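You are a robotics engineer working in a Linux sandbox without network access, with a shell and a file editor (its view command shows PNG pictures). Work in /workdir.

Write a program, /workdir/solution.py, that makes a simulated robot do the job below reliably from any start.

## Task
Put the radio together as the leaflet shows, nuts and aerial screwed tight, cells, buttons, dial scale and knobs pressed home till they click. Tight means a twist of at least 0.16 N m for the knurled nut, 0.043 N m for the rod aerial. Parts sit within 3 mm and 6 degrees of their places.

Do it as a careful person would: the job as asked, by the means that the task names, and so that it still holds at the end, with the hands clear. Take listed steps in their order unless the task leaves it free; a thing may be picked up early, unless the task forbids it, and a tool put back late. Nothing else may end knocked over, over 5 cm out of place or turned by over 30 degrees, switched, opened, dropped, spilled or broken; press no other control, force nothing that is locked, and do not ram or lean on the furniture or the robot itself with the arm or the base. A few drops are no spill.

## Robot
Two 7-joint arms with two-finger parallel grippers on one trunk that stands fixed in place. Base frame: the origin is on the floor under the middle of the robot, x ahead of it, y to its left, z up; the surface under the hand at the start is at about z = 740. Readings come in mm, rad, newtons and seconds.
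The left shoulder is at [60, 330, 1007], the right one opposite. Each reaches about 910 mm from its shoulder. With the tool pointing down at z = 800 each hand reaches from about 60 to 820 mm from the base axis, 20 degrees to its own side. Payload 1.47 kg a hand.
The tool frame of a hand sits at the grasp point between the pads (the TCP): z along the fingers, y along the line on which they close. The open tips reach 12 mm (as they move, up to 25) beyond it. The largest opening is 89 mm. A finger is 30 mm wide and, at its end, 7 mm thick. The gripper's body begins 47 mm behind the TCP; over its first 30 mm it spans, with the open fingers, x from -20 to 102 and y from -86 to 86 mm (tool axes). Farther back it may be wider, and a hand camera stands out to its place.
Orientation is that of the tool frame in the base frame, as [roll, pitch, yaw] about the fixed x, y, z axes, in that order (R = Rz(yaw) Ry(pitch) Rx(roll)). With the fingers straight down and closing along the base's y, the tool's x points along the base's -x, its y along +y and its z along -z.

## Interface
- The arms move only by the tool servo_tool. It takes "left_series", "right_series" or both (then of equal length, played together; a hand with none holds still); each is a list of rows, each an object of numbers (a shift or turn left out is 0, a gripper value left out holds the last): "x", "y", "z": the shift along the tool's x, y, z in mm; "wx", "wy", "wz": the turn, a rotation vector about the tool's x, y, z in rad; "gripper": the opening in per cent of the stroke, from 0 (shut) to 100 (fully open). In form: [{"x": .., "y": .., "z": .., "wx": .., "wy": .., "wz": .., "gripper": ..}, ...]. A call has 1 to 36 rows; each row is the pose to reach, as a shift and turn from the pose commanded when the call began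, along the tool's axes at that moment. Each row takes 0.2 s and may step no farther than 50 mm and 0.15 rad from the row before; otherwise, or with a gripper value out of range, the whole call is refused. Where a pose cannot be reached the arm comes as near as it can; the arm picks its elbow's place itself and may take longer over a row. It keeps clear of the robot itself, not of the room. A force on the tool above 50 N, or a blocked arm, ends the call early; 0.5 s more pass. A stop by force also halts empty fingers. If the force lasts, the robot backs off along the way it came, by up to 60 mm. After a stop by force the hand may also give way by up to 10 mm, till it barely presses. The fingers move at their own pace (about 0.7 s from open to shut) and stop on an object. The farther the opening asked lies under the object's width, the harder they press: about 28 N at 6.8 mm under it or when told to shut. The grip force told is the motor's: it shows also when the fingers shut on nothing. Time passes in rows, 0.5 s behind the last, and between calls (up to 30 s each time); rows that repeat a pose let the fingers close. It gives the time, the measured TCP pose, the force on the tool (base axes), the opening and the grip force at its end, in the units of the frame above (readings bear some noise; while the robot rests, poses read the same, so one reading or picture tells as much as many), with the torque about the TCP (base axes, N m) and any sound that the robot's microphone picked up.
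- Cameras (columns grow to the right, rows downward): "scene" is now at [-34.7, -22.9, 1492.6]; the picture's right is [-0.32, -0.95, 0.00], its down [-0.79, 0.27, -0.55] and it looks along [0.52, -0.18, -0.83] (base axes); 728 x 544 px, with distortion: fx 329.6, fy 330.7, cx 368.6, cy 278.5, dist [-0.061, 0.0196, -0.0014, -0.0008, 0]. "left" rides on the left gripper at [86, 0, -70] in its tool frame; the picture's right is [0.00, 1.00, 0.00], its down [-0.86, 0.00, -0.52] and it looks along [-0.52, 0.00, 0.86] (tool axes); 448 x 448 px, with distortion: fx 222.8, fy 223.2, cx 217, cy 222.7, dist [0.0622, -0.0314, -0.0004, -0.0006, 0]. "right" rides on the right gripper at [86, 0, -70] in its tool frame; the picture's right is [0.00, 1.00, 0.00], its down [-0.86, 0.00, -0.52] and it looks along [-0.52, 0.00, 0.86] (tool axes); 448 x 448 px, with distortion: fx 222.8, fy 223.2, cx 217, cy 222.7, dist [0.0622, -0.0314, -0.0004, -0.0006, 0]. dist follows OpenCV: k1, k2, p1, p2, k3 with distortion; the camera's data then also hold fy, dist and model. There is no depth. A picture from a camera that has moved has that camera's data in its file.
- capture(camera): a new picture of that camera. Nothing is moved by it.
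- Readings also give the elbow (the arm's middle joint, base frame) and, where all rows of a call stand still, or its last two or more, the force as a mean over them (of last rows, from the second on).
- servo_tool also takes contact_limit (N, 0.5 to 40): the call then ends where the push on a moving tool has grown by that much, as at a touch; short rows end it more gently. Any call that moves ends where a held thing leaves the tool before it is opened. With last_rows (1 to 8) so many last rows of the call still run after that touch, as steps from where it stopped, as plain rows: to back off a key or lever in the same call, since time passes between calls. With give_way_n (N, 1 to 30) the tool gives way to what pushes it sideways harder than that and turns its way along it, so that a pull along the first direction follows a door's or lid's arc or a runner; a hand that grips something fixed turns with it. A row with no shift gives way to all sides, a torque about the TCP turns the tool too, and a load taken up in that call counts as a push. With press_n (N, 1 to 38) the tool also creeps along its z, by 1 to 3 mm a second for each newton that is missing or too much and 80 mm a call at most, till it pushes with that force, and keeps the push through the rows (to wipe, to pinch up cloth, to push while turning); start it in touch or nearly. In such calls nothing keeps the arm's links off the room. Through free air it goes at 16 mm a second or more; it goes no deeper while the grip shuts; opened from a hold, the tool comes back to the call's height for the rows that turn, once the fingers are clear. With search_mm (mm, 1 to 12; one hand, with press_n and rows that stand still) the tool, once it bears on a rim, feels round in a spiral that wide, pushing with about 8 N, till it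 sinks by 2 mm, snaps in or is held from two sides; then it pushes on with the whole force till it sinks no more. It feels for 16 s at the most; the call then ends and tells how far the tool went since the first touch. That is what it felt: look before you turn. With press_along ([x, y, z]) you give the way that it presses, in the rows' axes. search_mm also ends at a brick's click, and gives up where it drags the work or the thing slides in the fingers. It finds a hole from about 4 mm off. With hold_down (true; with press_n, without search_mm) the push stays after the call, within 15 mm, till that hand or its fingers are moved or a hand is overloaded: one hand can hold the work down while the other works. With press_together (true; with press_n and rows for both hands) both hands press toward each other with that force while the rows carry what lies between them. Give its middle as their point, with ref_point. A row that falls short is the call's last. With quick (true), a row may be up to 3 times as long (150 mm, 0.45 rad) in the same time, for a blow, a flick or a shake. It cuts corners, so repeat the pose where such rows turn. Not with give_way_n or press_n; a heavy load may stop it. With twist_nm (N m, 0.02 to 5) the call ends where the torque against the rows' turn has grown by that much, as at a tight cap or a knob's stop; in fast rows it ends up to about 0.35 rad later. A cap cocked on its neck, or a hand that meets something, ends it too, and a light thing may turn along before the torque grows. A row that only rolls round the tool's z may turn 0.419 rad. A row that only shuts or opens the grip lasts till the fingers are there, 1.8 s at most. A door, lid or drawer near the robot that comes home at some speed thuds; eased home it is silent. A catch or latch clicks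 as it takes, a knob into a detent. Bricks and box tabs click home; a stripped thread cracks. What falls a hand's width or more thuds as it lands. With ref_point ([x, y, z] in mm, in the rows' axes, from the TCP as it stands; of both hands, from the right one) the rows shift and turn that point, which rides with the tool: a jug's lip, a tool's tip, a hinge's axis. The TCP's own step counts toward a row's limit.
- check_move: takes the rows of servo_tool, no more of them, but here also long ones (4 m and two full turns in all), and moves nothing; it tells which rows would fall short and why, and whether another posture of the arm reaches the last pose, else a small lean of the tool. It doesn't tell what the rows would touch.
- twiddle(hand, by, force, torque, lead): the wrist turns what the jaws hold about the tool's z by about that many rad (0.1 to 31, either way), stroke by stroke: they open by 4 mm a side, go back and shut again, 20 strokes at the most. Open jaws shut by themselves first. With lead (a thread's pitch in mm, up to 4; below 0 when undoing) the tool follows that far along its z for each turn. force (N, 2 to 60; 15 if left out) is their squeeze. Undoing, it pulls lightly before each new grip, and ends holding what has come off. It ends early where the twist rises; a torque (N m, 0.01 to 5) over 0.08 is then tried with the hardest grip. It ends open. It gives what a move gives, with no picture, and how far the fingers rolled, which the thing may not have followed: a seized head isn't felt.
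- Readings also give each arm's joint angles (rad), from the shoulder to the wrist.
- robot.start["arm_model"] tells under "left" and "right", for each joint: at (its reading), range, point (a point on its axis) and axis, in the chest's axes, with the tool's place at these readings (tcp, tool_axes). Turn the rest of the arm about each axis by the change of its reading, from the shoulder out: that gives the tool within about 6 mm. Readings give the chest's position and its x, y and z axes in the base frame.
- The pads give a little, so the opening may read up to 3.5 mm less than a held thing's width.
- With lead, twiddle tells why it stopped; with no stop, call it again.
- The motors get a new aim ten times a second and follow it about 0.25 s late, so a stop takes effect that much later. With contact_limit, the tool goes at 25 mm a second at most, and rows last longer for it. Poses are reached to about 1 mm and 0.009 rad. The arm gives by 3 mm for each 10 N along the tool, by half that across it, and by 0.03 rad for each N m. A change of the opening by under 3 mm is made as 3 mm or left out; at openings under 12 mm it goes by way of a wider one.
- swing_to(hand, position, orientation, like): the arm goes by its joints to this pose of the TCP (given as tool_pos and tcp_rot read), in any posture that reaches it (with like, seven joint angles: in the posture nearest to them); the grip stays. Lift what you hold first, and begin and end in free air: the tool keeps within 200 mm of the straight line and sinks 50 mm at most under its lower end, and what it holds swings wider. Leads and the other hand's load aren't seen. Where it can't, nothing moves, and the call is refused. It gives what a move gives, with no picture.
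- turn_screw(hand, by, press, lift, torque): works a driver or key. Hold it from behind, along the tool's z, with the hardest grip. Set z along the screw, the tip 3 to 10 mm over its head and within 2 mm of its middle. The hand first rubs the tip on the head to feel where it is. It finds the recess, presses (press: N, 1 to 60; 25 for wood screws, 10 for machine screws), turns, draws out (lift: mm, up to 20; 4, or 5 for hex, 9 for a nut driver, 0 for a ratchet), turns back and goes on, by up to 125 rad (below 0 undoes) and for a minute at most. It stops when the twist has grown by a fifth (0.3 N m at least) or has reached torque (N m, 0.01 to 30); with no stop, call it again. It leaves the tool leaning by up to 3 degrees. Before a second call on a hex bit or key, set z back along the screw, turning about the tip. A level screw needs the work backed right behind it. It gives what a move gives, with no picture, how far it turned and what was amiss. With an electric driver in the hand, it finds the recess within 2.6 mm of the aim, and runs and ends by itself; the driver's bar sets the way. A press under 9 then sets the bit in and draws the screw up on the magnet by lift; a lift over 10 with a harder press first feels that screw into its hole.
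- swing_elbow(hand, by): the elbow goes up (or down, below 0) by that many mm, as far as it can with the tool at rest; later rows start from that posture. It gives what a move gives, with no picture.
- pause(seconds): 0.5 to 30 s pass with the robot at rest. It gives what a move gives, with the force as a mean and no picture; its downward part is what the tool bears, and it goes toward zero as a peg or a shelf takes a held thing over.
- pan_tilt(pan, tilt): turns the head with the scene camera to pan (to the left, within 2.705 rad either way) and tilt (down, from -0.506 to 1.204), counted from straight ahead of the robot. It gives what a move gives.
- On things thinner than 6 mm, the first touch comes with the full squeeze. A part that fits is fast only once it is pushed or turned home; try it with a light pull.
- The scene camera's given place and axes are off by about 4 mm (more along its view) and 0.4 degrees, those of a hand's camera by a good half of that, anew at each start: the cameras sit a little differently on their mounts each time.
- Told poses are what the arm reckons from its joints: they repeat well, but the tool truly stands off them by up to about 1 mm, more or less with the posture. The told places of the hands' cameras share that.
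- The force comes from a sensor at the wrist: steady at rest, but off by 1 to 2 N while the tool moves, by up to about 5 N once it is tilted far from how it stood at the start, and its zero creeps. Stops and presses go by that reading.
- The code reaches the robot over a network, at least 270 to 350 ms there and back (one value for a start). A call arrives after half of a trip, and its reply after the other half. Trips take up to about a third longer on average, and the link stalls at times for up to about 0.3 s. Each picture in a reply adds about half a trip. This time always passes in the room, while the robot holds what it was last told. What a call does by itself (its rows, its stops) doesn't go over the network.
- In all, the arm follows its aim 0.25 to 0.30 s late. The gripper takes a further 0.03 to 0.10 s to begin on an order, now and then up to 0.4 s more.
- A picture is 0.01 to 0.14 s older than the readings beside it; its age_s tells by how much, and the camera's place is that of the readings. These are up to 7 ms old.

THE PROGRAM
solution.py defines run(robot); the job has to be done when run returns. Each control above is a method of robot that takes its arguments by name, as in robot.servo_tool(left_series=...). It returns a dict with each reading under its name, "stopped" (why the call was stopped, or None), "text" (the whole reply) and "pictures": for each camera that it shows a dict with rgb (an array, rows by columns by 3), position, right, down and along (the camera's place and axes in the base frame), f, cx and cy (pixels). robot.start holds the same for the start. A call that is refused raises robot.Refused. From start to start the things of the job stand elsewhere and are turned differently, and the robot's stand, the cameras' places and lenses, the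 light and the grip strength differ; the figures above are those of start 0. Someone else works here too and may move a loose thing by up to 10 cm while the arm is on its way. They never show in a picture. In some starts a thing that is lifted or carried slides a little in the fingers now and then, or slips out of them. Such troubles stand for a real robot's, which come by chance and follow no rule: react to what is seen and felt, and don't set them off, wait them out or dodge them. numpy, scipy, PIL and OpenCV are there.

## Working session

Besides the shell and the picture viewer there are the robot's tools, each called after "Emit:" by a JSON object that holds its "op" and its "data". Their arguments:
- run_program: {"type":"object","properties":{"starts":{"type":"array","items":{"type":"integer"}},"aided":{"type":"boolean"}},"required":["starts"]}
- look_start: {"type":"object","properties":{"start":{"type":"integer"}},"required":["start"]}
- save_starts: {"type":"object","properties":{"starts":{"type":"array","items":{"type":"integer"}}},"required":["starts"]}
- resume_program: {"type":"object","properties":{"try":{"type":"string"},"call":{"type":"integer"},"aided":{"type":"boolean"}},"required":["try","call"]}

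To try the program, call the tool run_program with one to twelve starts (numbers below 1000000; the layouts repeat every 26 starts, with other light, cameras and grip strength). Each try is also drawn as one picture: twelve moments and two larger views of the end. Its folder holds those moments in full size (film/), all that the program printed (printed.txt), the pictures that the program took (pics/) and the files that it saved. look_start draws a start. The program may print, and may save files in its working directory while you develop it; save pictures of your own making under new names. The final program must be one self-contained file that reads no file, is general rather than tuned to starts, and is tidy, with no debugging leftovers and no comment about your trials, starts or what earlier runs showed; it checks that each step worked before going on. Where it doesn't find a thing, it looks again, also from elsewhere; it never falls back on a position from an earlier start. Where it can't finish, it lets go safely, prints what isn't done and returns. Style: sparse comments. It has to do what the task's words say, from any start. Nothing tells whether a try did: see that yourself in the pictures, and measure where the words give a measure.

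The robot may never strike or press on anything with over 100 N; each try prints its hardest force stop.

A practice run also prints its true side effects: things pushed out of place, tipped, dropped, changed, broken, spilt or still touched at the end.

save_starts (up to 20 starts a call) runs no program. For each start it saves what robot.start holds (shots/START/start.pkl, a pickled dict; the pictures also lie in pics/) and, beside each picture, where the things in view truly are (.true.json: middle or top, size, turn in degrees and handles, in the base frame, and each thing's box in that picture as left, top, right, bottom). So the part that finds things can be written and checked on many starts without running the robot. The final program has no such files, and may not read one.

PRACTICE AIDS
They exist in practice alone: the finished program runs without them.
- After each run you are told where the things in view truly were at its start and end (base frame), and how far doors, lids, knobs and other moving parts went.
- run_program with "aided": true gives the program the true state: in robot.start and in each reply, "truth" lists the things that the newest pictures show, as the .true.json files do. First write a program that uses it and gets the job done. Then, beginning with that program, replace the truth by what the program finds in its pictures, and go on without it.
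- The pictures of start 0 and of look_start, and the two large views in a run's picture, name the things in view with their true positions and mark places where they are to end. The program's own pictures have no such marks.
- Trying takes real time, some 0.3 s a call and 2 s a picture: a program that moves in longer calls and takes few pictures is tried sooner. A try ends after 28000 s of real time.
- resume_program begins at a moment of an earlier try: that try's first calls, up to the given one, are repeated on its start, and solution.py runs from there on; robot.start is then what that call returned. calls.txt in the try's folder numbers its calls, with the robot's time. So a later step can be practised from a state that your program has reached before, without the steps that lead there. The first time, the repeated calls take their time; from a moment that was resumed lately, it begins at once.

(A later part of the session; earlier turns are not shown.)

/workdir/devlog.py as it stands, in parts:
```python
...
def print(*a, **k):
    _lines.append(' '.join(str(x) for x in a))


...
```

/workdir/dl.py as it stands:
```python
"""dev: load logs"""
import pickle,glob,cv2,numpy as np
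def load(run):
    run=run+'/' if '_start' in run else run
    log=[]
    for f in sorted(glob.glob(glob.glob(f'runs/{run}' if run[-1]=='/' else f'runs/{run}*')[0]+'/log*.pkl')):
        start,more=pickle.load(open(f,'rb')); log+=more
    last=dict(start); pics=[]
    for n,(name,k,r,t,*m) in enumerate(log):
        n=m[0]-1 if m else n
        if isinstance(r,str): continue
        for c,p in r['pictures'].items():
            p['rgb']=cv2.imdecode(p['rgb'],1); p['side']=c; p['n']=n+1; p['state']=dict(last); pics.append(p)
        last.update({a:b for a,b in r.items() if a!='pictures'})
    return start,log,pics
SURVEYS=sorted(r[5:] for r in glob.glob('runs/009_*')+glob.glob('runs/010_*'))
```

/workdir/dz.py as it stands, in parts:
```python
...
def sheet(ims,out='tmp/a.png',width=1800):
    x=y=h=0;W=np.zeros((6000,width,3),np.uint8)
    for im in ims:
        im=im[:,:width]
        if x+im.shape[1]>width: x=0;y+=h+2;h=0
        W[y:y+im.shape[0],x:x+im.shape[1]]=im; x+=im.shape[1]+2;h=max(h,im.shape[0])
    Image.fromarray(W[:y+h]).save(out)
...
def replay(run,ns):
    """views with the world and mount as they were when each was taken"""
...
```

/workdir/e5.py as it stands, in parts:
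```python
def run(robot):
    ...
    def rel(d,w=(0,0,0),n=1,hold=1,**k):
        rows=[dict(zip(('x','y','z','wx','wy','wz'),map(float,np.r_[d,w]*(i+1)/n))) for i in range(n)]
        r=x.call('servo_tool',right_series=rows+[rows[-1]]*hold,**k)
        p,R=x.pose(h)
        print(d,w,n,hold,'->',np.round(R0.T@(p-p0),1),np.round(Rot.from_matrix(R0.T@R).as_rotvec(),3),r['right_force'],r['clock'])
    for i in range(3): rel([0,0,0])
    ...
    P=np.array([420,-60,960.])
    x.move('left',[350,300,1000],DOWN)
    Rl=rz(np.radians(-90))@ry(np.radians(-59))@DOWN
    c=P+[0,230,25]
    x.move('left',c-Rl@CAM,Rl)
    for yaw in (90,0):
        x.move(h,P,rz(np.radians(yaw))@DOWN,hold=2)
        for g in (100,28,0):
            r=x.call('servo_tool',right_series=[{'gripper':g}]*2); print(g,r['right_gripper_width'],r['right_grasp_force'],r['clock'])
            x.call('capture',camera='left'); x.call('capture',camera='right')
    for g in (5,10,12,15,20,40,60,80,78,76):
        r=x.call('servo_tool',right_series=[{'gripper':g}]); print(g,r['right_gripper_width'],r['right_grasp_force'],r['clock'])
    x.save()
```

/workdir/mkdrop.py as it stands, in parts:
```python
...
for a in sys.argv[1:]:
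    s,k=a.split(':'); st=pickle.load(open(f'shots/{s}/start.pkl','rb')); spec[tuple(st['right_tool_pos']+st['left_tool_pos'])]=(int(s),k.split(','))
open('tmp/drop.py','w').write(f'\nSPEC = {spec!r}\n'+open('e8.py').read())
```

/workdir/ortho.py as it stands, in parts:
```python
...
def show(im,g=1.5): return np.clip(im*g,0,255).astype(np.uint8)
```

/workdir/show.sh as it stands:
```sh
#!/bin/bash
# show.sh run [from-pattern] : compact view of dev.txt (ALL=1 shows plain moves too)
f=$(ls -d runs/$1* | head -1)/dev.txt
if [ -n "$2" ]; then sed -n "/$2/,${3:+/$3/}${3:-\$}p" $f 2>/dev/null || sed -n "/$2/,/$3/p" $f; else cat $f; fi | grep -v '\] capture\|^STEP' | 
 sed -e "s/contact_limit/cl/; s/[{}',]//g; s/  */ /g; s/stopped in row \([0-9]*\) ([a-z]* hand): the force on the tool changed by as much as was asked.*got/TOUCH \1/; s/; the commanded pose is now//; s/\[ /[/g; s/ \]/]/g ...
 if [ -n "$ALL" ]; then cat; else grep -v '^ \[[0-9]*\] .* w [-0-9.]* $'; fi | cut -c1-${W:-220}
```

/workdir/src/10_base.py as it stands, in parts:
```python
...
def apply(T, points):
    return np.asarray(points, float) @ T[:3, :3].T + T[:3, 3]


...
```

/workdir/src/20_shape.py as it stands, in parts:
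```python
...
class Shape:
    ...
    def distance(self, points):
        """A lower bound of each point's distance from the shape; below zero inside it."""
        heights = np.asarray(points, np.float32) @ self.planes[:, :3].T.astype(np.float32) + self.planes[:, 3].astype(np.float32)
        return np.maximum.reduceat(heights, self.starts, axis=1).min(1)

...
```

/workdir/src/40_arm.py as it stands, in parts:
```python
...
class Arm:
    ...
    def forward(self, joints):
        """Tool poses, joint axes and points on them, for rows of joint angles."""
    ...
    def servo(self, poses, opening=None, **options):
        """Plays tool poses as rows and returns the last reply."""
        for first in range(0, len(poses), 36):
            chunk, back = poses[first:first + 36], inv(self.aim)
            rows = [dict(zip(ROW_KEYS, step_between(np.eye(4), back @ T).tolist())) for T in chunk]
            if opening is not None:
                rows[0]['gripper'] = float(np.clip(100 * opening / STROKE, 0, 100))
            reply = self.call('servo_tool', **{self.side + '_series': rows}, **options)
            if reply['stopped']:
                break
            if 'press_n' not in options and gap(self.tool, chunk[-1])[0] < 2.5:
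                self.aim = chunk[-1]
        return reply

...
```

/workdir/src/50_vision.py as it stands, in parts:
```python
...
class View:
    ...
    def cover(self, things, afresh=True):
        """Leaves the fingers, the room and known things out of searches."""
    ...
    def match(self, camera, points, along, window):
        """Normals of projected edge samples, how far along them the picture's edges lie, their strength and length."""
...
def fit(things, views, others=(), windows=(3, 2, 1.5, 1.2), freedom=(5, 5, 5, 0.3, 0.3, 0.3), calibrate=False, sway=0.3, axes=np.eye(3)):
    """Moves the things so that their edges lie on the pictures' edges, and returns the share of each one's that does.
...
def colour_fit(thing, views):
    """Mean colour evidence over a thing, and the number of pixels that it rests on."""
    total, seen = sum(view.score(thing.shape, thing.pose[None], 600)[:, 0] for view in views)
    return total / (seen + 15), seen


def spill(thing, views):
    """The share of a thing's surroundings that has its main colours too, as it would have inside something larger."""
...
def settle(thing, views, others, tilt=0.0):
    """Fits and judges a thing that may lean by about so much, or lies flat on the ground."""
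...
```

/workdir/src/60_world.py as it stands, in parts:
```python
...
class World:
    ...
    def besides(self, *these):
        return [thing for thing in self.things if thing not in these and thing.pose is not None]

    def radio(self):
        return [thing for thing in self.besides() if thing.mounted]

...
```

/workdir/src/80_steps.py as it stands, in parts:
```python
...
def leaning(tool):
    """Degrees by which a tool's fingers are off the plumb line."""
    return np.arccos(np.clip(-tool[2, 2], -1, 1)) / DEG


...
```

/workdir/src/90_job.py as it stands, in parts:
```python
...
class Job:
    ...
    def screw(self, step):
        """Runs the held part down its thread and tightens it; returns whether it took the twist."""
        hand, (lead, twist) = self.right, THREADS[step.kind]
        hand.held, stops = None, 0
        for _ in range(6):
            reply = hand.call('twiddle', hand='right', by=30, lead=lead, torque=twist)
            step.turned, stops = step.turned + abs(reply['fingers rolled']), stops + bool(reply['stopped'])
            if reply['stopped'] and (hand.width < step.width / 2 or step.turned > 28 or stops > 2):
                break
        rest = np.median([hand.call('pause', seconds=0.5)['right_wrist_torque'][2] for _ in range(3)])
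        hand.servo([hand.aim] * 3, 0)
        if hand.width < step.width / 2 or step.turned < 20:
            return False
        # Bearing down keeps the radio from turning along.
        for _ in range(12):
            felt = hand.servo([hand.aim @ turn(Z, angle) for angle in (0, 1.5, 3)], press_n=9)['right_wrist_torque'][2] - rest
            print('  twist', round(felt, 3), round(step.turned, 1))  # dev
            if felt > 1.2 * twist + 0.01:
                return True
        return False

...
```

View /workdir/tmp/a.png

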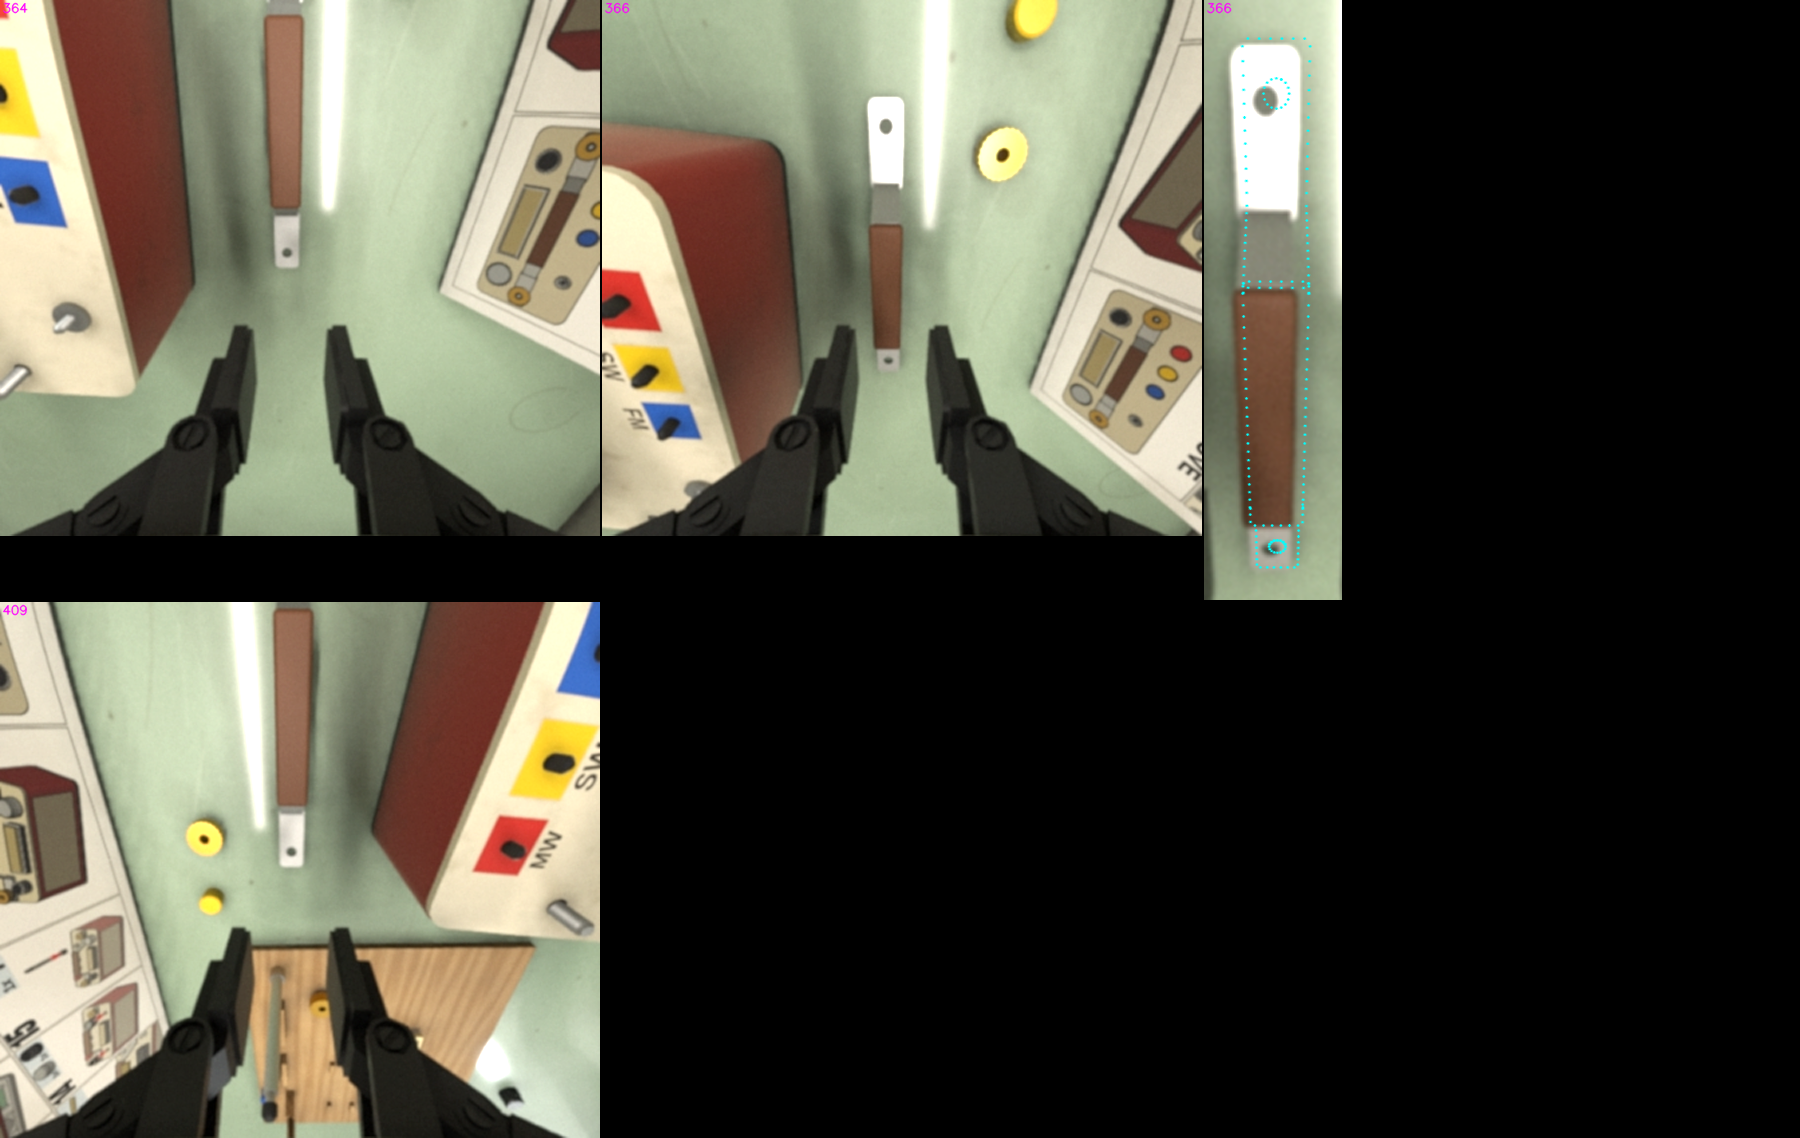

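```bash
cd /workdir && python3 - <<'E'
from dz import *
start,log,pics=dl.load('028_start14')
prev=None
for l in log:
    if l[4]>366 and l[0]=='servo_tool':
        r=l[2]
        if r['stopped'] and not prev['stopped']: print(l[4],r['right_tool_pos'],round(r['right_tcp_rot'][2],2),r['right_gripper_width'],np.subtract(r['right_force'],prev['right_force']),np.subtract(r['right_wrist_torque'],prev['right_wrist_torque']),r.get('heard'))
        prev=r
E
grep -n "room" runs/028_start14/dev.txt; grep -n "room" runs/028_start22/dev.txt
```

```text
368 [640.7, -331.0, 798.2] 1.54 21.6 [-0.1  0.   0.8] [ 0.01  0.04 -0.01] None
379 [639.9, -330.3, 799.4] 1.54 21.3 [ 0.7 -0.5  1. ] [0.03 0.09 0.01] None
390 [640.6, -331.6, 798.7] 1.54 21.3 [0.1 0.  0.1] [0.   0.02 0.  ] None
401 [639.5, -331.2, 798.9] 1.54 21.3 [-0.1 -0.5  0.9] [0.03 0.03 0.02] None
413 [640.6, -331.1, 798.5] -1.6 21.3 [ 0.1 -0.6  0.3] [0.03 0.05 0.03] None
425 [641.0, -331.1, 798.4] 1.54 21.3 [ 0.1 -0.5  0.8] [0.04 0.06 0.04] None
436 [639.5, -331.4, 799.0] 1.54 21.3 [ 0.  -0.4  1.3] [0.02 0.01 0.02] None
447 [640.0, -331.0, 798.9] 1.54 21.3 [ 0.1 -0.2  0.5] [-0.01  0.05  0.02] None
459 [641.0, -331.1, 798.3] -1.6 21.6 [0.2 0.  1. ] [0.   0.09 0.  ] None
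470 [640.6, -330.7, 798.6] -1.6 21.3 [0.2 0.  0.2] [0.01 0.01 0.  ] None
482 [641.0, -331.6, 798.5] 1.54 21.3 [ 0.1 -0.1  0.6] [0.   0.03 0.  ] None
494 [640.7, -330.8, 798.2] -1.6 21.3 [ 0.3 -0.4  0.5] [0.01 0.05 0.03] None
43:  room panel 1.3 1.3
44:  room handle 0.0 1.3
45:  room nut 0.0 0.0
46:  room yellow button 0.0 0.0
47:  room tuning knob 0.1 0.1
48:  room aerial 2.5 2.5
43:  room panel 1.2 1.2
44:  room handle 0.6 0.6
45:  room nut 0.1 0.1
46:  room red button 0.1 0.5
47:  room yellow button 0.1 0.5
48:  room blue button 0.0 0.0
49:  room tuning knob 0.0 0.0
50:  room aerial 2.5 2.5
```

```bash
cd /workdir && ALL=1 ./show.sh 028_start24 '=== 6' 'cannot reach' | head -30; ./show.sh 028_start15 '=== 1 ' 'does not go' | cut -c1-190 | head -50; for s in 16 22 24; do echo; awk '/^===/{st=$2} /^  radio [0-9]/{gsub(/[\[\]]/," "); x[st]+=$3; y[st]+=$4; a[st]+=$6} END{for(k=0;k<20;k++) printf "%d:(%.0f,%.0f,%.0f) ",k,x[k],y[k],a[k]}' runs/028_start$s/dev.txt; done
```

```text
annot reachp
=== 1 speaker at call 102
 locate speaker True 0.75 [705.14 -19.73 755.76] moved [-0.22 -0.1 -0.48] tilt 9.4 
 [117] 228.5 servo l 3 [699.7 -18.0 823.6] F [-0.2 -0.2 0.1] w 0.0 stopped in row 3 (left hand): the held thing left the tool the measured one
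speaker: the speaker has slipped out of the left hand
 locate speaker True 0.74 [716.66 -20.33 753.78] moved [11.14 -1.03 3.78] tilt 6.2 
 locate speaker True 0.72 [716.43 -19.03 754.78] moved [-0.23 1.3 1.] tilt 7.8 
 DROP speaker
 [142] 269.7 servo l 2 g36 [725.9 -5.9 856.9] F [-1.1 -0.9 -0.2] w 35.6 heard: thud
speaker: test drop
 locate speaker True 0.76 [733.44 -36.59 750.25] moved [0.97 -14.76 0.25] tilt 0.0 
 locate speaker True 0.67 [732.4 -35.33 750.25] moved [-1.04 1.25 0.] tilt 0.0 
 meet 0.736991256375783 [439.1 -145.78 981.17] [0.32 -0.56 -0.77] [-0.87 -0.5 0.] [-0.63 0.35 -0.69 0.6 -0.35 -0.72]
 passed 0.41138216557477614 [-3.79 1.68 -1.83 -49.45 -38.42 13.64]
 load kept 0.40 free 0.68 [1.7 -0.06 -4.27 26.36 -55.61 -10.17]
 radio 0.49 [-0.23 0.27 0.04 -0.46]
 load kept 0.73 [0.01 -0.04 0.01 1.17 -0.01 0.2]
 radio 0.53 [0.18 -0.49 0.02 -1.46]
 at entry 0 0 [-0.32 -0.34 0.38 -1.02 0.05 0.32]
 [186] 352.2 servo r 18 cl: 5 [444.4 -337.3 806.4] F [-0.2 0.0 1.2] w 58.5 TOUCH 18
 [187] 353.9 servo r 3 cl: 5 [444.5 -337.8 806.4] F [-0.1 -0.1 0.8] w 58.5 TOUCH 3
 down 2.9 [-0.37 0.14 2.88 -1.02 0.05 0.32] [-0.1 -0.1 0.8]
 load kept 0.74 [0.09 0.05 0.09 -0.22 -0.33 0.7]
 radio 0.52 [0.03 0.53 0.04 1.43]
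 at entry 1.2 0 [0.28 -1.5 -0.36 -0.55 -0.04 -1.83]
 [192] 363.6 servo r 18 cl: 5 [443.7 -335.6 806.6] F [0.4 0.1 0.8] w 58.5 TOUCH 18
 [193] 365.0 servo r 3 cl: 5 [443.6 -335.6 806.6] F [-0.1 0.1 0.9] w 58.5 TOUCH 3
 down 2.9 [-0.38 -1.82 2.94 -0.56 -1.04 -1.77] [-0.1 0.1 0.9]
 load kept 0.74 [0.02 0.01 0.02 -0.45 -0.29 0.7]
 radio 0.53 [-0.66 2.04 0.08 4.74]
 at entry -1.2 0 [0.26 1.81 -0.79 0.18 2.07 1.61]
 [199] 376.0 servo r 18 cl: 5 [443.6 -337.1 806.6] F [-0.1 0.2 0.7] w 58.5 TOUCH 18
 [200] 377.5 servo r 3 cl: 5 [443.6 -337.1 806.6] F [-0.4 0.1 1.7] w 58.5 TOUCH 3
 down 2.9 [0.42 1.77 2.81 0.18 2.07 1.61] [-0.4 0.1 1.7]
 load kept 0.73 [0. 0.01 0. -0.78 -0.12 0.71]
 radio 0.53 [0.18 -1.08 -0.08 -2.07]
 at entry 0 1 [-0.92 -0.14 -0.76 8.13 -1.95 3.19]
 [205] 387.6 servo r 18 cl: 5 [444.8 -335.6 806.3] F [-0.2 0.1 0.7] w 58.5 TOUCH 18
 [206] 389.1 servo r 3 cl: 5 [444.8 -335.7 806.2] F [-0.1 0.0 0.2] w 58.5 TOUCH 3
 down 2.5 [-1.43 -0.09 2.54 4.1 -4.93 1.36] [-0.1 0. 0.2]
 load kept 0.73 [0.01 0.01 0.02 -0.63 -0.13 0.38]
 radio 0.53 [0.45 0.91 0.07 -1.5]
 at entry 0 -1 [0.66 -0.18 -0.18 -5.03 4.82 -2.05]
 [212] 400.2 servo r 18 cl: 5 [443.6 -335.2 806.6] F [0.0 0.3 0.9] w 58.5 TOUCH 18
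 [213] 401.9 servo r 3 cl: 5 [443.5 -335.3 806.5] F [0.1 -0.1 0.6] w 58.5 TOUCH 3
 down 2.7 [0.36 -0.45 2.73 -3.08 -0.19 -2.78] [0.1 -0.1 0.6]
 load kept 0.74 [0.01 0.01 0.01 -0.71 -0.02 0.4]
 radio 0.52 [-0.92 0.6 -0.05 5.26]
 at entry 2.4 0 [0.44 -2.54 -0.48 -2.07 1.82 0.41]
 [218] 408.6 servo r 18 cl: 5 [441.8 -332.9 836.8] F [0.0 -0.1 0.2] w 58.5 TOUCH 3
 [219] 410.1 servo r 18 cl: 5 [441.6 -332.8 836.8] F [0.1 0.0 0.5] w 58.5 TOUCH 3

0:(-0,-0,2) 1:(0,-0,-1) 2:(0,-1,-0) 3:(-0,1,5) 4:(-0,-0,-3) 5:(2,0,-1) 6:(1,0,-3) 7:(0,0,-0) 8:(1,1,-2) 9:(-0,-1,-3) 10:(1,-0,-3) 11:(0,0,1) 12:(1,1,-15) 13:(-0,1,-26) 14:(2,0,-1) 15:(-0,1,4) 16:(1,-0,-3) 17:(1,0,5) 18:(2,-1,7) 19:(2,0,0) 
0:(-0,0,1) 1:(0,0,1) 2:(-0,0,2) 3:(-0,-0,0) 4:(0,0,-1) 5:(0,0,2) 6:(-0,-1,-4) 7:(-0,1,3) 8:(0,-0,-3) 9:(0,-0,3) 10:(-0,1,-2) 11:(0,-0,0) 12:(1,0,-11) 13:(-2,-4,-19) 14:(0,-0,-2) 15:(0,1,-1) 16:(-0,0,4) 17:(3,-0,4) 18:(-0,1,3) 19:(-1,-1,-25) 
0:(0,0,2) 1:(0,-1,3) 2:(0,-1,2) 3:(-0,1,4) 4:(-0,-0,-3) 5:(1,-0,1) 6:(2,-1,-19) 7:(1,0,-5) 8:(-0,-1,-2) 9:(-0,0,3) 10:(0,2,-3) 11:(-0,-0,0) 12:(-3,2,-32) 13:(0,3,-5) 14:(2,-0,-3) 15:(2,1,1) 16:(3,0,-4) 17:(1,0,3) 18:(2,-0,3) 19:(0,1,-1) 
```

```bash
cd /workdir && cat > show.sh <<'E'
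#!/bin/bash
# show.sh run [from] [to]: compact view of dev.txt (ALL=1 shows plain moves too)
f=$(ls -d runs/$1* | head -1)/dev.txt
awk -v a="$2" -v b="$3" 'on&&b!=""&&index($0,b){print;exit} a==""||index($0,a){on=1} on' $f | grep -v '^STEP' | if [ -n "$CAP" ]; then cat; else grep -v '\] capture'; fi |
 sed -e "s/contact_limit/cl/; s/[{}',]//g; s/  */ /g; s/stopped in row \([0-9]*\) ([a-z]* hand): the force on the tool changed by as much as was asked.*got/TOUCH \1/; s/; the commanded pose is now//; s/\[ /[/g; s/ \]/]/g" |
 if [ -n "$ALL" ]; then cat; else grep -v '^ \[[0-9]*\] .* w [-0-9.]* $'; fi | cut -c1-${W:-220}
E
ALL=1 ./show.sh 028_start24 '=== 6' 'cannot reach' | head -30; CAP=1 ./show.sh 028_start19 '=== 11' 'stopped' | head -60
```

```text
=== 6 cell at call 233
 [234] 422.5 servo r 1 g43 [451.1 -304.3 889.8] F [0.2 0.1 0.1] w 42.8 
 [235] 423.7 servo r 1 [449.6 -303.9 899.6] F [0.3 0.0 0.5] w 42.8 
 [236] 425.8 swing r [697.4 -86.6 899.8] F [0.5 -0.6 0.0] w 43.2 
 [237] 427.2 servo r 2 [697.9 -86.6 841.9] F [0.2 0.0 -0.2] w 42.8 
 [239] 429.3 servo r 3 [732.5 -19.4 817.4] F [0.7 0.1 -0.2] w 43.2 
 locate cell True 0.73 [755.91 -30.18 752.44] moved [1.08 -1.5 0.] tilt 0.0 
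 [241] 431.2 servo r 1 g43 [741.7 -18.7 798.7] F [0.2 0.1 -0.3] w 43.2 
 [242] 433.2 servo r 6 cl: 5 [750.7 -22.3 773.7] F [0.8 -0.2 0.9] w 43.2 
 [243] 434.9 servo r 2 g0 [750.5 -22.4 773.4] F [0.8 -0.3 0.8] w 25.2 
 [244] 436.5 servo r 3 [738.2 -18.0 811.2] F [0.4 -0.2 0.4] w 25.2 
 [245] 438.8 servo r 3 [737.9 -17.9 927.9] F [0.7 0.1 0.0] w 25.2 
 [246] 443.0 swing r [501.2 -305.6 929.8] F [0.5 0.2 -0.2] w 25.2 
 [247] 444.2 servo r 1 [500.2 -306.4 902.5] F [0.5 0.1 -0.3] w 25.2 
 load kept 0.61 [-0.43 0.1 -0.42 0. 0.05 -0.27]
 radio 0.54 [-0.14 0. -0.35 -3.44]
 [249] 445.9 servo r 1 [500.7 -306.2 896.5] F [0.4 0.1 0.2] w 25.2 
 [250] 448.9 servo r 11 cl: 4 [500.1 -306.4 841.5] F [0.3 -0.2 -0.1] w 25.2 
 load kept 0.63 [-0.1 -0.03 -0.1 0. 0.02 -0.61]
 radio 0.49 [0.21 -0.21 0.11 0.44]
 [252] 450.8 servo r 2 [500.9 -306.4 838.8] F [0.6 -0.1 -0.1] w 25.2 
 [253] 451.8 servo r 1 [500.2 -307.5 838.6] F [0.4 -0.2 0.1] w 25.2 
 at entry 0 0 [-0.25 -0.49 -0.14 -4.28 -3.54 5.39]
 [254] 457.2 servo r 23 cl: 5 [500.7 -307.3 793.8] F [0.6 0.2 0.8] w 25.2 
 down -0.9 [0.31 -0.17 -0.94 -4.27 -5.54 5.39] [0.6 0.2 0.8]
 [255] 458.6 servo r 2 g29 [500.6 -307.3 793.5] F [0.5 0.3 0.5] w 29.2 
 [256] 460.7 servo r 6 [500.3 -307.5 890.0] F [0.5 -0.1 0.1] w 29.2 
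 [257] 461.9 servo r 1 g0 [500.3 -307.4 890.4] F [0.6 -0.2 0.3] w 0.0 
cell: the right hand cannot reach [500. -312. 890.]
=== 11 nut at call 555
 [560] capture right
 [562] capture right
 locate nut True 0.38 [734.91 -258.61 746.55] moved [0.22 -1.77 0.] tilt 0.0 
 DROP nut
nut: test drop
 [573] capture right
 locate nut False
 [575] capture right
 locate nut True 0.4 [764.66 -273.72 746.64] moved [21.69 -3.63 -3.36] tilt 180.0 
 fetch nut
 [579] capture right
 [580] 1043.0 servo r 3 [748.3 -277.7 815.5] F [-1.4 -0.3 0.8] w 40.0 the right forearm leant on something up to 16 N
 [581] capture right
 locate nut False
 locate nut False
 [582] 1045.0 servo r 2 [746.9 -275.3 864.9] F [-1.7 -0.3 0.7] w 40.0 the right forearm leant on something up to 17 N
 [584] capture right
 locate nut False
 [587] capture right
 locate nut False
 [591] capture right
 locate nut True 0.36 [764.85 -274.05 746.55] moved [0.19 -0.32 -3.45] tilt 180.0 
 [595] capture right
 [597] capture right
 locate nut False
 locate nut False
 [598] 1072.6 servo r 2 [746.5 -275.9 869.4] F [-1.5 -0.2 0.5] w 40.0 the right wrist leant on something up to 5 N
 [600] capture right
 locate nut False
 [603] capture right
 locate nut False
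 [607] capture right
 locate nut True 0.36 [764.91 -273.98 746.55] moved [0.06 0.06 -3.45] tilt 180.0 
 [611] capture right
 [612] 1098.8 servo r 3 [744.5 -283.2 814.3] F [-1.5 -0.4 0.9] w 40.0 the right forearm leant on something up to 15 N | stops so far: 1 | stopped in row 3 (right hand): the arm was blocked (forearm on something outside) 
```

```bash
cd /workdir && grep -c "leant\|rammed\|struck" runs/*/dev.txt; grep -h "leant\|rammed\|struck" runs/*/dev.txt | sed 's/  */ /g' | cut -c1-170 | head -40; cat runs/*/dev.txt | grep '^    \[' | sed -e 's/.* w [-0-9.]* *//' | grep -v capture | tr '|' '\n' | sed 's/[-0-9.]\+/N/g; s/^ *//; s/ *$//' | sort | uniq -c | sort -rn | cut -c1-200 | head -40
```

```text
runs/010_start0/dev.txt:0
runs/010_start10/dev.txt:0
runs/010_start16/dev.txt:0
runs/010_start18/dev.txt:0
runs/010_start21/dev.txt:0
runs/010_start25/dev.txt:0
runs/010_start6/dev.txt:0
runs/010_start9/dev.txt:0
runs/011_start0/dev.txt:0
runs/012_start0/dev.txt:0
runs/013_start0/dev.txt:0
runs/014_start0/dev.txt:0
runs/015_start0/dev.txt:0
runs/016_start0/dev.txt:0
runs/017_start0/dev.txt:0
runs/018_start0/dev.txt:0
runs/019_start0/dev.txt:0
runs/020_start0/dev.txt:0
runs/021_start0/dev.txt:0
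runs/022_start0/dev.txt:0
runs/023_start0/dev.txt:0
runs/024_start0/dev.txt:1
runs/025_start0/dev.txt:0
runs/026_start1/dev.txt:0
runs/026_start10/dev.txt:0
runs/026_start11/dev.txt:0
runs/026_start12/dev.txt:0
runs/026_start2/dev.txt:0
runs/026_start3/dev.txt:0
runs/026_start4/dev.txt:0
runs/026_start5/dev.txt:0
runs/026_start6/dev.txt:0
runs/026_start7/dev.txt:0
runs/026_start8/dev.txt:0
runs/026_start9/dev.txt:0
runs/027_start1/dev.txt:0
runs/027_start2/dev.txt:0
runs/027_start5/dev.txt:0
runs/027_start6/dev.txt:0
runs/028_start13/dev.txt:0
runs/028_start14/dev.txt:0
runs/028_start15/dev.txt:0
runs/028_start16/dev.txt:0
runs/028_start17/dev.txt:2
runs/028_start19/dev.txt:11
runs/028_start21/dev.txt:0
runs/028_start22/dev.txt:0
runs/028_start23/dev.txt:16
runs/028_start24/dev.txt:0
 [687] 1457.8 servo r 28 [192.4, -289.5, 839.5] F [1.5, 1.3, -0.5] w 68.0 the right upper arm leant on something, up to 19 N | stops so far: 1 | stopped in row 6 (right h
 [938] 1634.8 servo r 8 [655.0, -249.0, 810.8] F [0.1, 1.2, -0.7] w 33.5 the right forearm leant on something, up to 26 N | stops so far: 1 | stopped in row 8 (right hand
 [939] 1637.0 servo r 6 [654.8, -249.5, 1019.0] F [-0.1, 1.3, -0.7] w 33.5 the right forearm leant on something, up to 9 N | stops so far: 1
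 [580] 1043.0 servo r 3 [748.3, -277.7, 815.5] F [-1.4, -0.3, 0.8] w 40.0 the right forearm leant on something, up to 16 N
 [582] 1045.0 servo r 2 [746.9, -275.3, 864.9] F [-1.7, -0.3, 0.7] w 40.0 the right forearm leant on something, up to 17 N
 [598] 1072.6 servo r 2 [746.5, -275.9, 869.4] F [-1.5, -0.2, 0.5] w 40.0 the right wrist leant on something, up to 5 N
 [612] 1098.8 servo r 3 [744.5, -283.2, 814.3] F [-1.5, -0.4, 0.9] w 40.0 the right forearm leant on something, up to 15 N | stops so far: 1 | stopped in row 3 (right han
 [627] 1126.1 servo r 3 [749.7, -279.7, 815.1] F [-1.5, -0.4, 0.8] w 40.0 the right forearm leant on something, up to 16 N | stops so far: 1
 [629] 1128.3 servo r 2 [746.7, -277.7, 865.1] F [-1.3, -0.2, 0.8] w 40.0 the right forearm leant on something, up to 17 N | stops so far: 1
 [643] 1154.6 servo r 3 [747.7, -278.1, 811.6] F [-1.4, -0.4, 1.0] w 40.0 the right forearm leant on something, up to 6 N | stops so far: 1
 [645] 1156.8 servo r 2 [747.4, -278.4, 869.6] F [-1.4, -0.3, 0.7] w 40.0 the right forearm leant on something, up to 7 N | stops so far: 1
 [703] 1253.8 servo r 3 [746.5, -279.4, 810.5] F [-1.2, -0.1, 0.6] w 40.0 the right forearm leant on something, up to 5 N | stops so far: 1
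 [705] 1256.6 servo r 2 [747.3, -279.4, 870.2] F [-1.3, -0.4, 0.8] w 40.0 the right forearm leant on something, up to 5 N | stops so far: 1
 [779] 1394.2 servo r 2 [747.8, -279.2, 869.7] F [-1.6, -0.2, 0.6] w 40.0 the right forearm leant on something, up to 7 N | stops so far: 1
 [789] 1371.4 servo r 1 g40 [742.7, -453.7, 813.6] F [0.4, -0.4, 0.2] w 39.7 the right wrist leant on something, up to 46 N | hardest press of base, trunk or arm so far: 
 [790] 1372.6 servo r 9 {'contact_limit': 5} [745.2, -453.9, 814.2] F [0.5, -0.6, 0.3] w 39.7 the right wrist leant on something, up to 57 N | hardest press of base, trun
 [791] 1374.3 servo r 10 {'contact_limit': 5} [748.9, -454.1, 818.8] F [0.5, -0.5, -0.1] w 39.7 the right wrist leant on something, up to 57 N | hardest press of base, tr
 [792] 1375.4 servo r 1 [745.7, -454.4, 816.2] F [0.6, -0.5, 0.3] w 39.7 the right wrist leant on something, up to 44 N | hardest press of base, trunk or arm so far: 56 N
 [793] 1376.7 servo r 2 [739.3, -453.1, 850.1] F [0.5, -0.6, 0.3] w 39.7 the right wrist leant on something, up to 44 N | hardest press of base, trunk or arm so far: 56 N
 [801] 1387.0 servo r 1 g40 [740.4, -453.5, 806.9] F [0.6, -0.5, 0.3] w 39.7 the right wrist leant on something, up to 27 N | hardest press of base, trunk or arm so far: 
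 [802] 1389.3 servo r 8 {'contact_limit': 5} [740.7, -454.4, 819.3] F [0.5, -0.5, 0.2] w 39.7 the right wrist leant on something, up to 59 N | hardest press of base, trun
 [803] 1391.7 servo r 11 {'contact_limit': 5} [747.1, -456.0, 810.4] F [0.3, -0.5, 0.4] w 39.7 the right wrist leant on something, up to 58 N | hardest press of base, tru
 [804] 1393.5 servo r 9 {'contact_limit': 5} [751.7, -456.4, 814.4] F [0.4, -0.4, 0.5] w 39.7 the right wrist leant on something, up to 55 N | hardest press of base, trun
 [805] 1394.5 servo r 1 [737.3, -455.7, 799.1] F [2.6, -2.5, 5.0] w 39.7 the right wrist leant on something, up to 13 N | hardest press of base, trunk or arm so far: 57 N
 [814] 1406.3 servo r 1 g40 [737.8, -454.5, 801.0] F [0.6, -1.2, 0.8] w 39.7 the right wrist leant on something, up to 14 N | hardest press of base, trunk or arm so far: 
 [815] 1407.9 servo r 7 {'contact_limit': 5} [745.0, -454.6, 806.9] F [0.0, -0.7, -0.1] w 39.7 the right wrist leant on something, up to 57 N | hardest press of base, tru
 [816] 1410.5 servo r 8 {'contact_limit': 5} [745.7, -456.3, 822.3] F [0.2, -0.3, 0.0] w 39.7 the right wrist leant on something, up to 56 N | hardest press of base, trun
 [836] 1444.0 servo r 7 {'contact_limit': 5} [748.3, -456.8, 805.5] F [0.1, -0.5, -0.1] w 39.7 the right wrist leant on something, up to 56 N | hardest press of base, tru
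 [837] 1445.1 servo r 1 [736.8, -455.3, 797.8] F [2.8, -1.8, 1.4] w 39.7 the right wrist leant on something, up to 9 N | hardest press of base, trunk or arm so far: 57 N 
 [838] 1447.5 servo r 3 [737.3, -455.9, 897.0] F [0.5, -0.6, 0.5] w 39.7 the right wrist leant on something, up to 11 N | hardest press of base, trunk or arm so far: 57 N
  13772 
   1810 stops so far: N
    743 stopped in row N (right hand): the force on the tool changed by as much as was asked; the commanded pose now lies on the row's line, as far along as the tool got
    610 hardest press of base, trunk or arm so far: N N
    130 heard: snap
     60 strokes: N
     60 fingers rolled: N
     54 stopped in row N (left hand): the force on the tool changed by as much as was asked; the commanded pose now lies on the row's line, as far along as the tool got
     48 left joints allow a turn about the tool's z of: [N, N]
     20 stopped: the twist at the wrist rose to the torque asked for
     17 the right wrist leant on something, up to N N
     15 stopped in row N (right hand): the held thing left the tool; the commanded pose is now the measured one
     12 the right forearm leant on something, up to N N
     11 [N] swing_to REFUSED it found no way there; nothing moved
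      9 heard: thud
      8 stopped in row N (right hand): the arm was blocked (hand on something outside); the commanded pose is now the measured one
      3 stopped in row N (left hand): the held thing left the tool; the commanded pose is now the measured one
      3 stopped (right hand): the held thing left the tool; the commanded pose is now the measured one
      2 the right tool went since the first touch: [N, N, N]
      2 stopped: the grip shut on nothing
      2 stopped in row N (right hand): the arm was blocked (forearm on something outside); the commanded pose is now the measured one
      2 right hand out of reach, approached as far as the arm can: row N (row N: the arm would meet the robot's body; short by N mm and N rad)
      2 left hand out of reach, approached as far as the arm can: row N (row N: the arm is stretched; short by N mm and N rad)
      1 the right upper arm leant on something, up to N N
      1 stops so far: N, the hardest at N N
      1 stopped in row N (right hand): the force on the tool passed its limit at N N (the readings are from after the stop); the commanded pose is now the measured one
      1 stopped in row N (right hand): the arm was blocked; the commanded pose is now the measured one
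      1 stopped in row N (right hand): it sank and bears again, or is held from two sides; the commanded pose is now the measured one
      1 right joints allow a turn about the tool's z of: [N, N]
      1 left hand out of reach, approached as far as the arm can: row N (row N: the arm would meet the robot's body; short by N mm and N rad)
```

```bash
cd /workdir && ls runs/028_start19/film; python3 - <<'E'
from dz import *
import glob
ims=[np.array(Image.open(f).convert('RGB')) for f in [sorted(glob.glob('runs/028_start19/film/*'))[k] for k in (5,7)]]+[np.array(Image.open('shots/19/pics/000_scene.png').convert('RGB'))]
w,arms,vs=replay('028_start19',(579,581,584,587))
sheet(ims+[v.rgb for v in vs],width=2000)
E
```

```text
00_0s.png
01_69s.png
02_120s.png
03_245s.png
04_384s.png
05_587s.png
06_810s.png
07_999s.png
08_1229s.png
09_1680s.png
10_2068s.png
11_2492s.png
```

View /workdir/tmp/a.png

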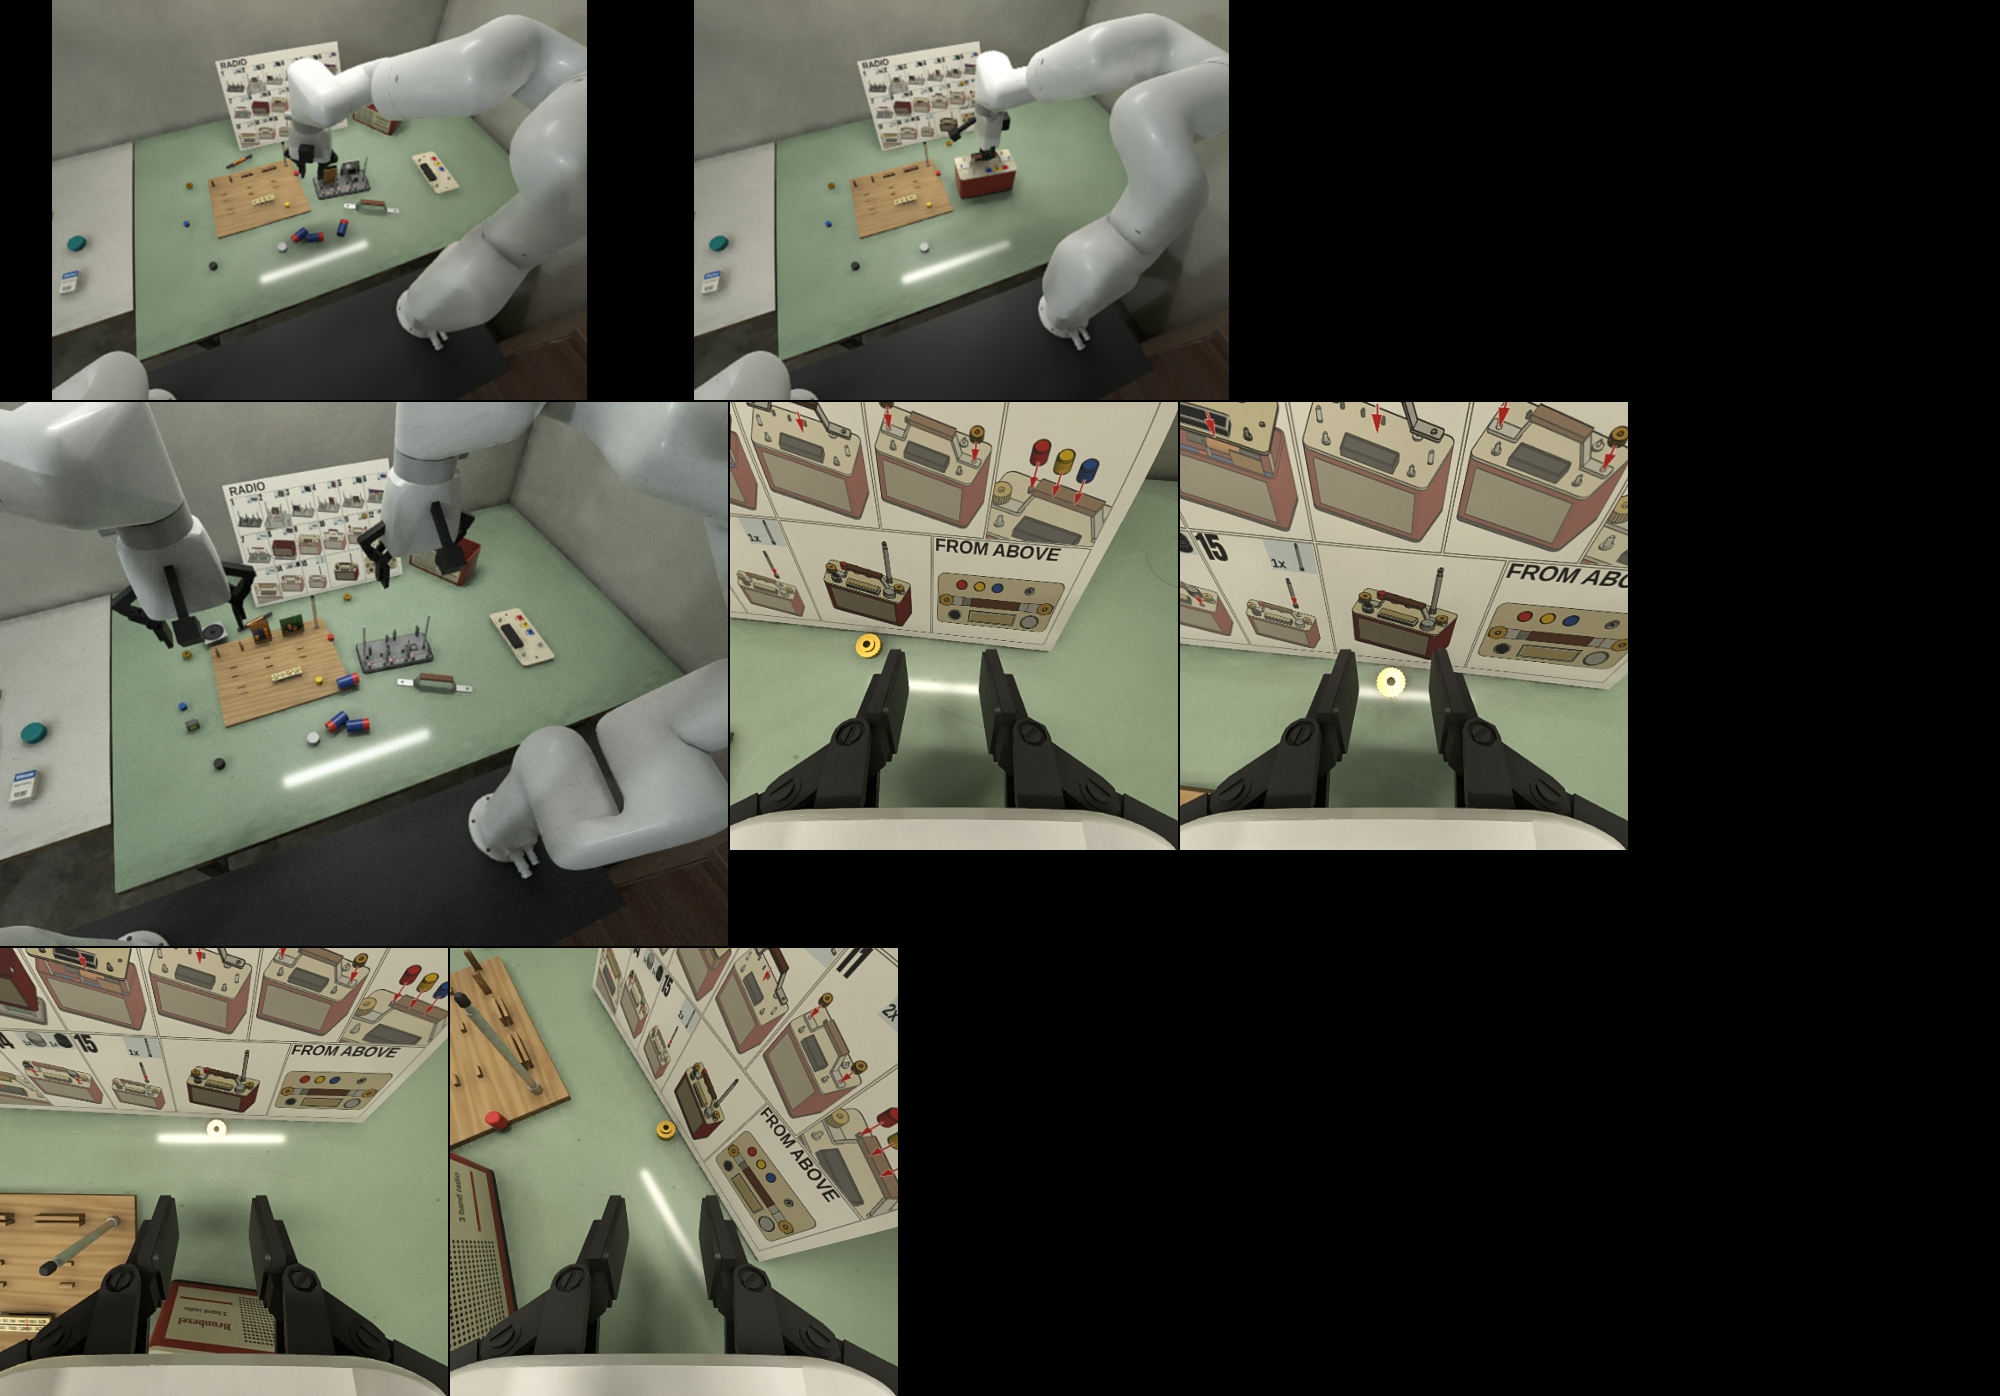

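```bash
cd /workdir && python3 - <<'E'
from dz import *
import re,collections
q=collections.defaultdict(list)
for f in glob.glob('runs/02[5678]*/dev.txt'):
    for l in open(f):
        m=re.match(r'  locate (.*) True ([\d.]+).*tilt ([\d.]+)',l)
        if m and (float(m[3])<25 or m[1] in('cell','rod')): q[m[1]].append(float(m[2]))
for k,v in q.items(): print(k,len(v),np.percentile(v,[0,5,25,50,90]))
for run,n in (('028_start19',581),('028_start19',579),('028_start23',788)):
    w,arms,vs=replay(run,(n,)); h=arms['right']; T,ax,p=h.forward(h.joints[None]); print(run,n,T[0,:3,3],h.tool[:3,3],leaning(h.tool)); print(p[0,3:],ax[0,3:]); print(apply(inv(T[0]),p[0,3:]))
    for t in w.radio(): print(t.kind,t.middle,t.shape.distance(apply(inv(t.pose),[p[0,5]-ax[0,4]*d for d in (0,40,80,120,160,240)])))
for ns in((560,562),(579,581),(584,),(587,)):
    w,arms,vs=replay('028_start19',ns); t=min([t for t in w.besides() if t.kind=='nut'],key=lambda t:np.linalg.norm(t.middle-vs[-1].tool[:3,3]))
    for v in vs: v.cover(w.besides(t))
    settle(t,vs,w.besides(t)); print(ns,t.quality,fit([t],vs,w.besides(t)),colour_fit(t,vs),spill(t,vs))
E
```

```text
transformer 45 [0.37 0.38 0.51 0.61 0.69]
speaker 65 [0.59 0.67 0.74 0.81 0.84]
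amplifier 33 [0.38 0.39 0.5  0.56 0.72]
nut 87 [0.36 0.38 0.53 0.7  0.82]
tuner 30 [0.48 0.51 0.58 0.65 0.73]
cell 103 [0.44 0.58 0.69 0.73 0.82]
rod 49 [0.65 0.67 0.76 0.82 0.87]
cabinet 107 [0.54 0.63 0.73 0.77 0.84]
panel 27 [0.71 0.73 0.78 0.79 0.83]
red button 23 [0.59 0.61 0.67 0.7  0.79]
yellow button 27 [0.41 0.43 0.61 0.74 0.82]
blue button 26 [0.36 0.48 0.64 0.68 0.76]
dial scale 32 [0.64 0.69 0.72 0.81 0.88]
volume knob 27 [0.43 0.53 0.61 0.71 0.74]
tuning knob 23 [0.42 0.54 0.59 0.68 0.76]
aerial 16 [0.36 0.38 0.6  0.62 0.69]
handle 47 [0.48 0.54 0.58 0.66 0.72]
028_start19 581 [ 748.98 -278.59  815.17] [ 748.3 -277.7  815.5] 50.420346043251776
[[ 294.63 -315.09 1189.64]
 [ 510.71 -288.09  914.22]
 [ 510.71 -288.09  914.22]
 [ 633.87 -286.3   910.73]] [[-0.09  1.    0.03]
 [ 0.43  0.06 -0.9 ]
 [-0.01  1.    0.06]
 [ 0.77  0.05 -0.64]]
[[  -2.2     6.2  -589.87]
 [ -75.69   -6.53 -246.78]
 [ -75.69   -6.53 -246.78]
 [   0.04    0.04 -149.8 ]]
panel [ 519.47 -305.61  838.87] [ 65.35 101.43 137.51 173.6  209.68 281.85]
chassis [ 519.65 -305.59  796.57] [ 80.15 109.5  138.21 170.19 205.48 277.65]
handle [ 519.46 -305.62  856.42] [ 39.45  75.53 111.61 147.7  183.78 255.95]
028_start19 579 [ 720.53 -347.55  836.7 ] [ 720.5 -346.8  836.8] 50.01921950092846
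[[ 268.94 -369.51 1215.41]
 [ 483.07 -360.21  937.32]
 [ 483.07 -360.21  937.32]
 [ 606.14 -355.79  933.06]] [[ 0.09  0.99  0.1 ]
 [ 0.42  0.05 -0.91]
 [-0.03  1.    0.04]
 [ 0.76  0.05 -0.64]]
[[  -0.68  -10.38 -589.69]
 [ -75.85   -4.26 -246.78]
 [ -75.85   -4.26 -246.78]
 [   0.04    0.04 -149.8 ]]
panel [ 519.47 -305.61  838.87] [ 88.52 124.75 160.98 197.21 233.43 305.89]
chassis [ 519.65 -305.59  796.57] [ 84.32 120.55 156.78 193.01 229.23 301.69]
handle [ 519.46 -305.62  856.42] [ 62.62  98.85 135.08 171.31 207.53 279.99]
028_start23 788 [ 729.23 -449.16  810.18] [ 728.8 -450.4  811.1] 50.019525570527186
[[ 297.08 -264.86 1174.9 ]
 [ 513.9  -349.34  911.82]
 [ 513.9  -349.34  911.82]
 [ 627.84 -395.83  906.71]] [[-0.03  0.94 -0.33]
 [ 0.43 -0.28 -0.86]
 [ 0.37  0.92 -0.12]
 [ 0.68 -0.36 -0.64]]
[[ -22.55   38.   -593.12]
 [ -74.91   12.   -246.79]
 [ -74.91   12.   -246.79]
 [   0.05   -0.03 -149.8 ]]
panel [ 551.21 -309.83  839.07] [ 62.86  97.24 131.62 166.   200.38 269.14]
chassis [ 551.21 -309.86  796.77] [ 73.36 108.94 144.53 180.11 209.33 266.07]
handle [ 551.14 -309.82  856.62] [ 36.96  71.34 105.72 140.1  174.48 243.24]
(560, 562) 0.38225040410308586 [0.78] (np.float32(0.1137707), np.float32(1784.0898)) 0.0
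(579, 581) 0.2221368317520257 [0.71] (np.float32(-0.27132794), np.float32(775.7909)) 0.0
(584,) 0.0 [0.41] (np.float32(-1.6149118), np.float32(195.8054)) 0.0
(587,) 0.5870440455488709 [0.74] (np.float32(1.6220038), np.float32(164.25674)) 0.0
```

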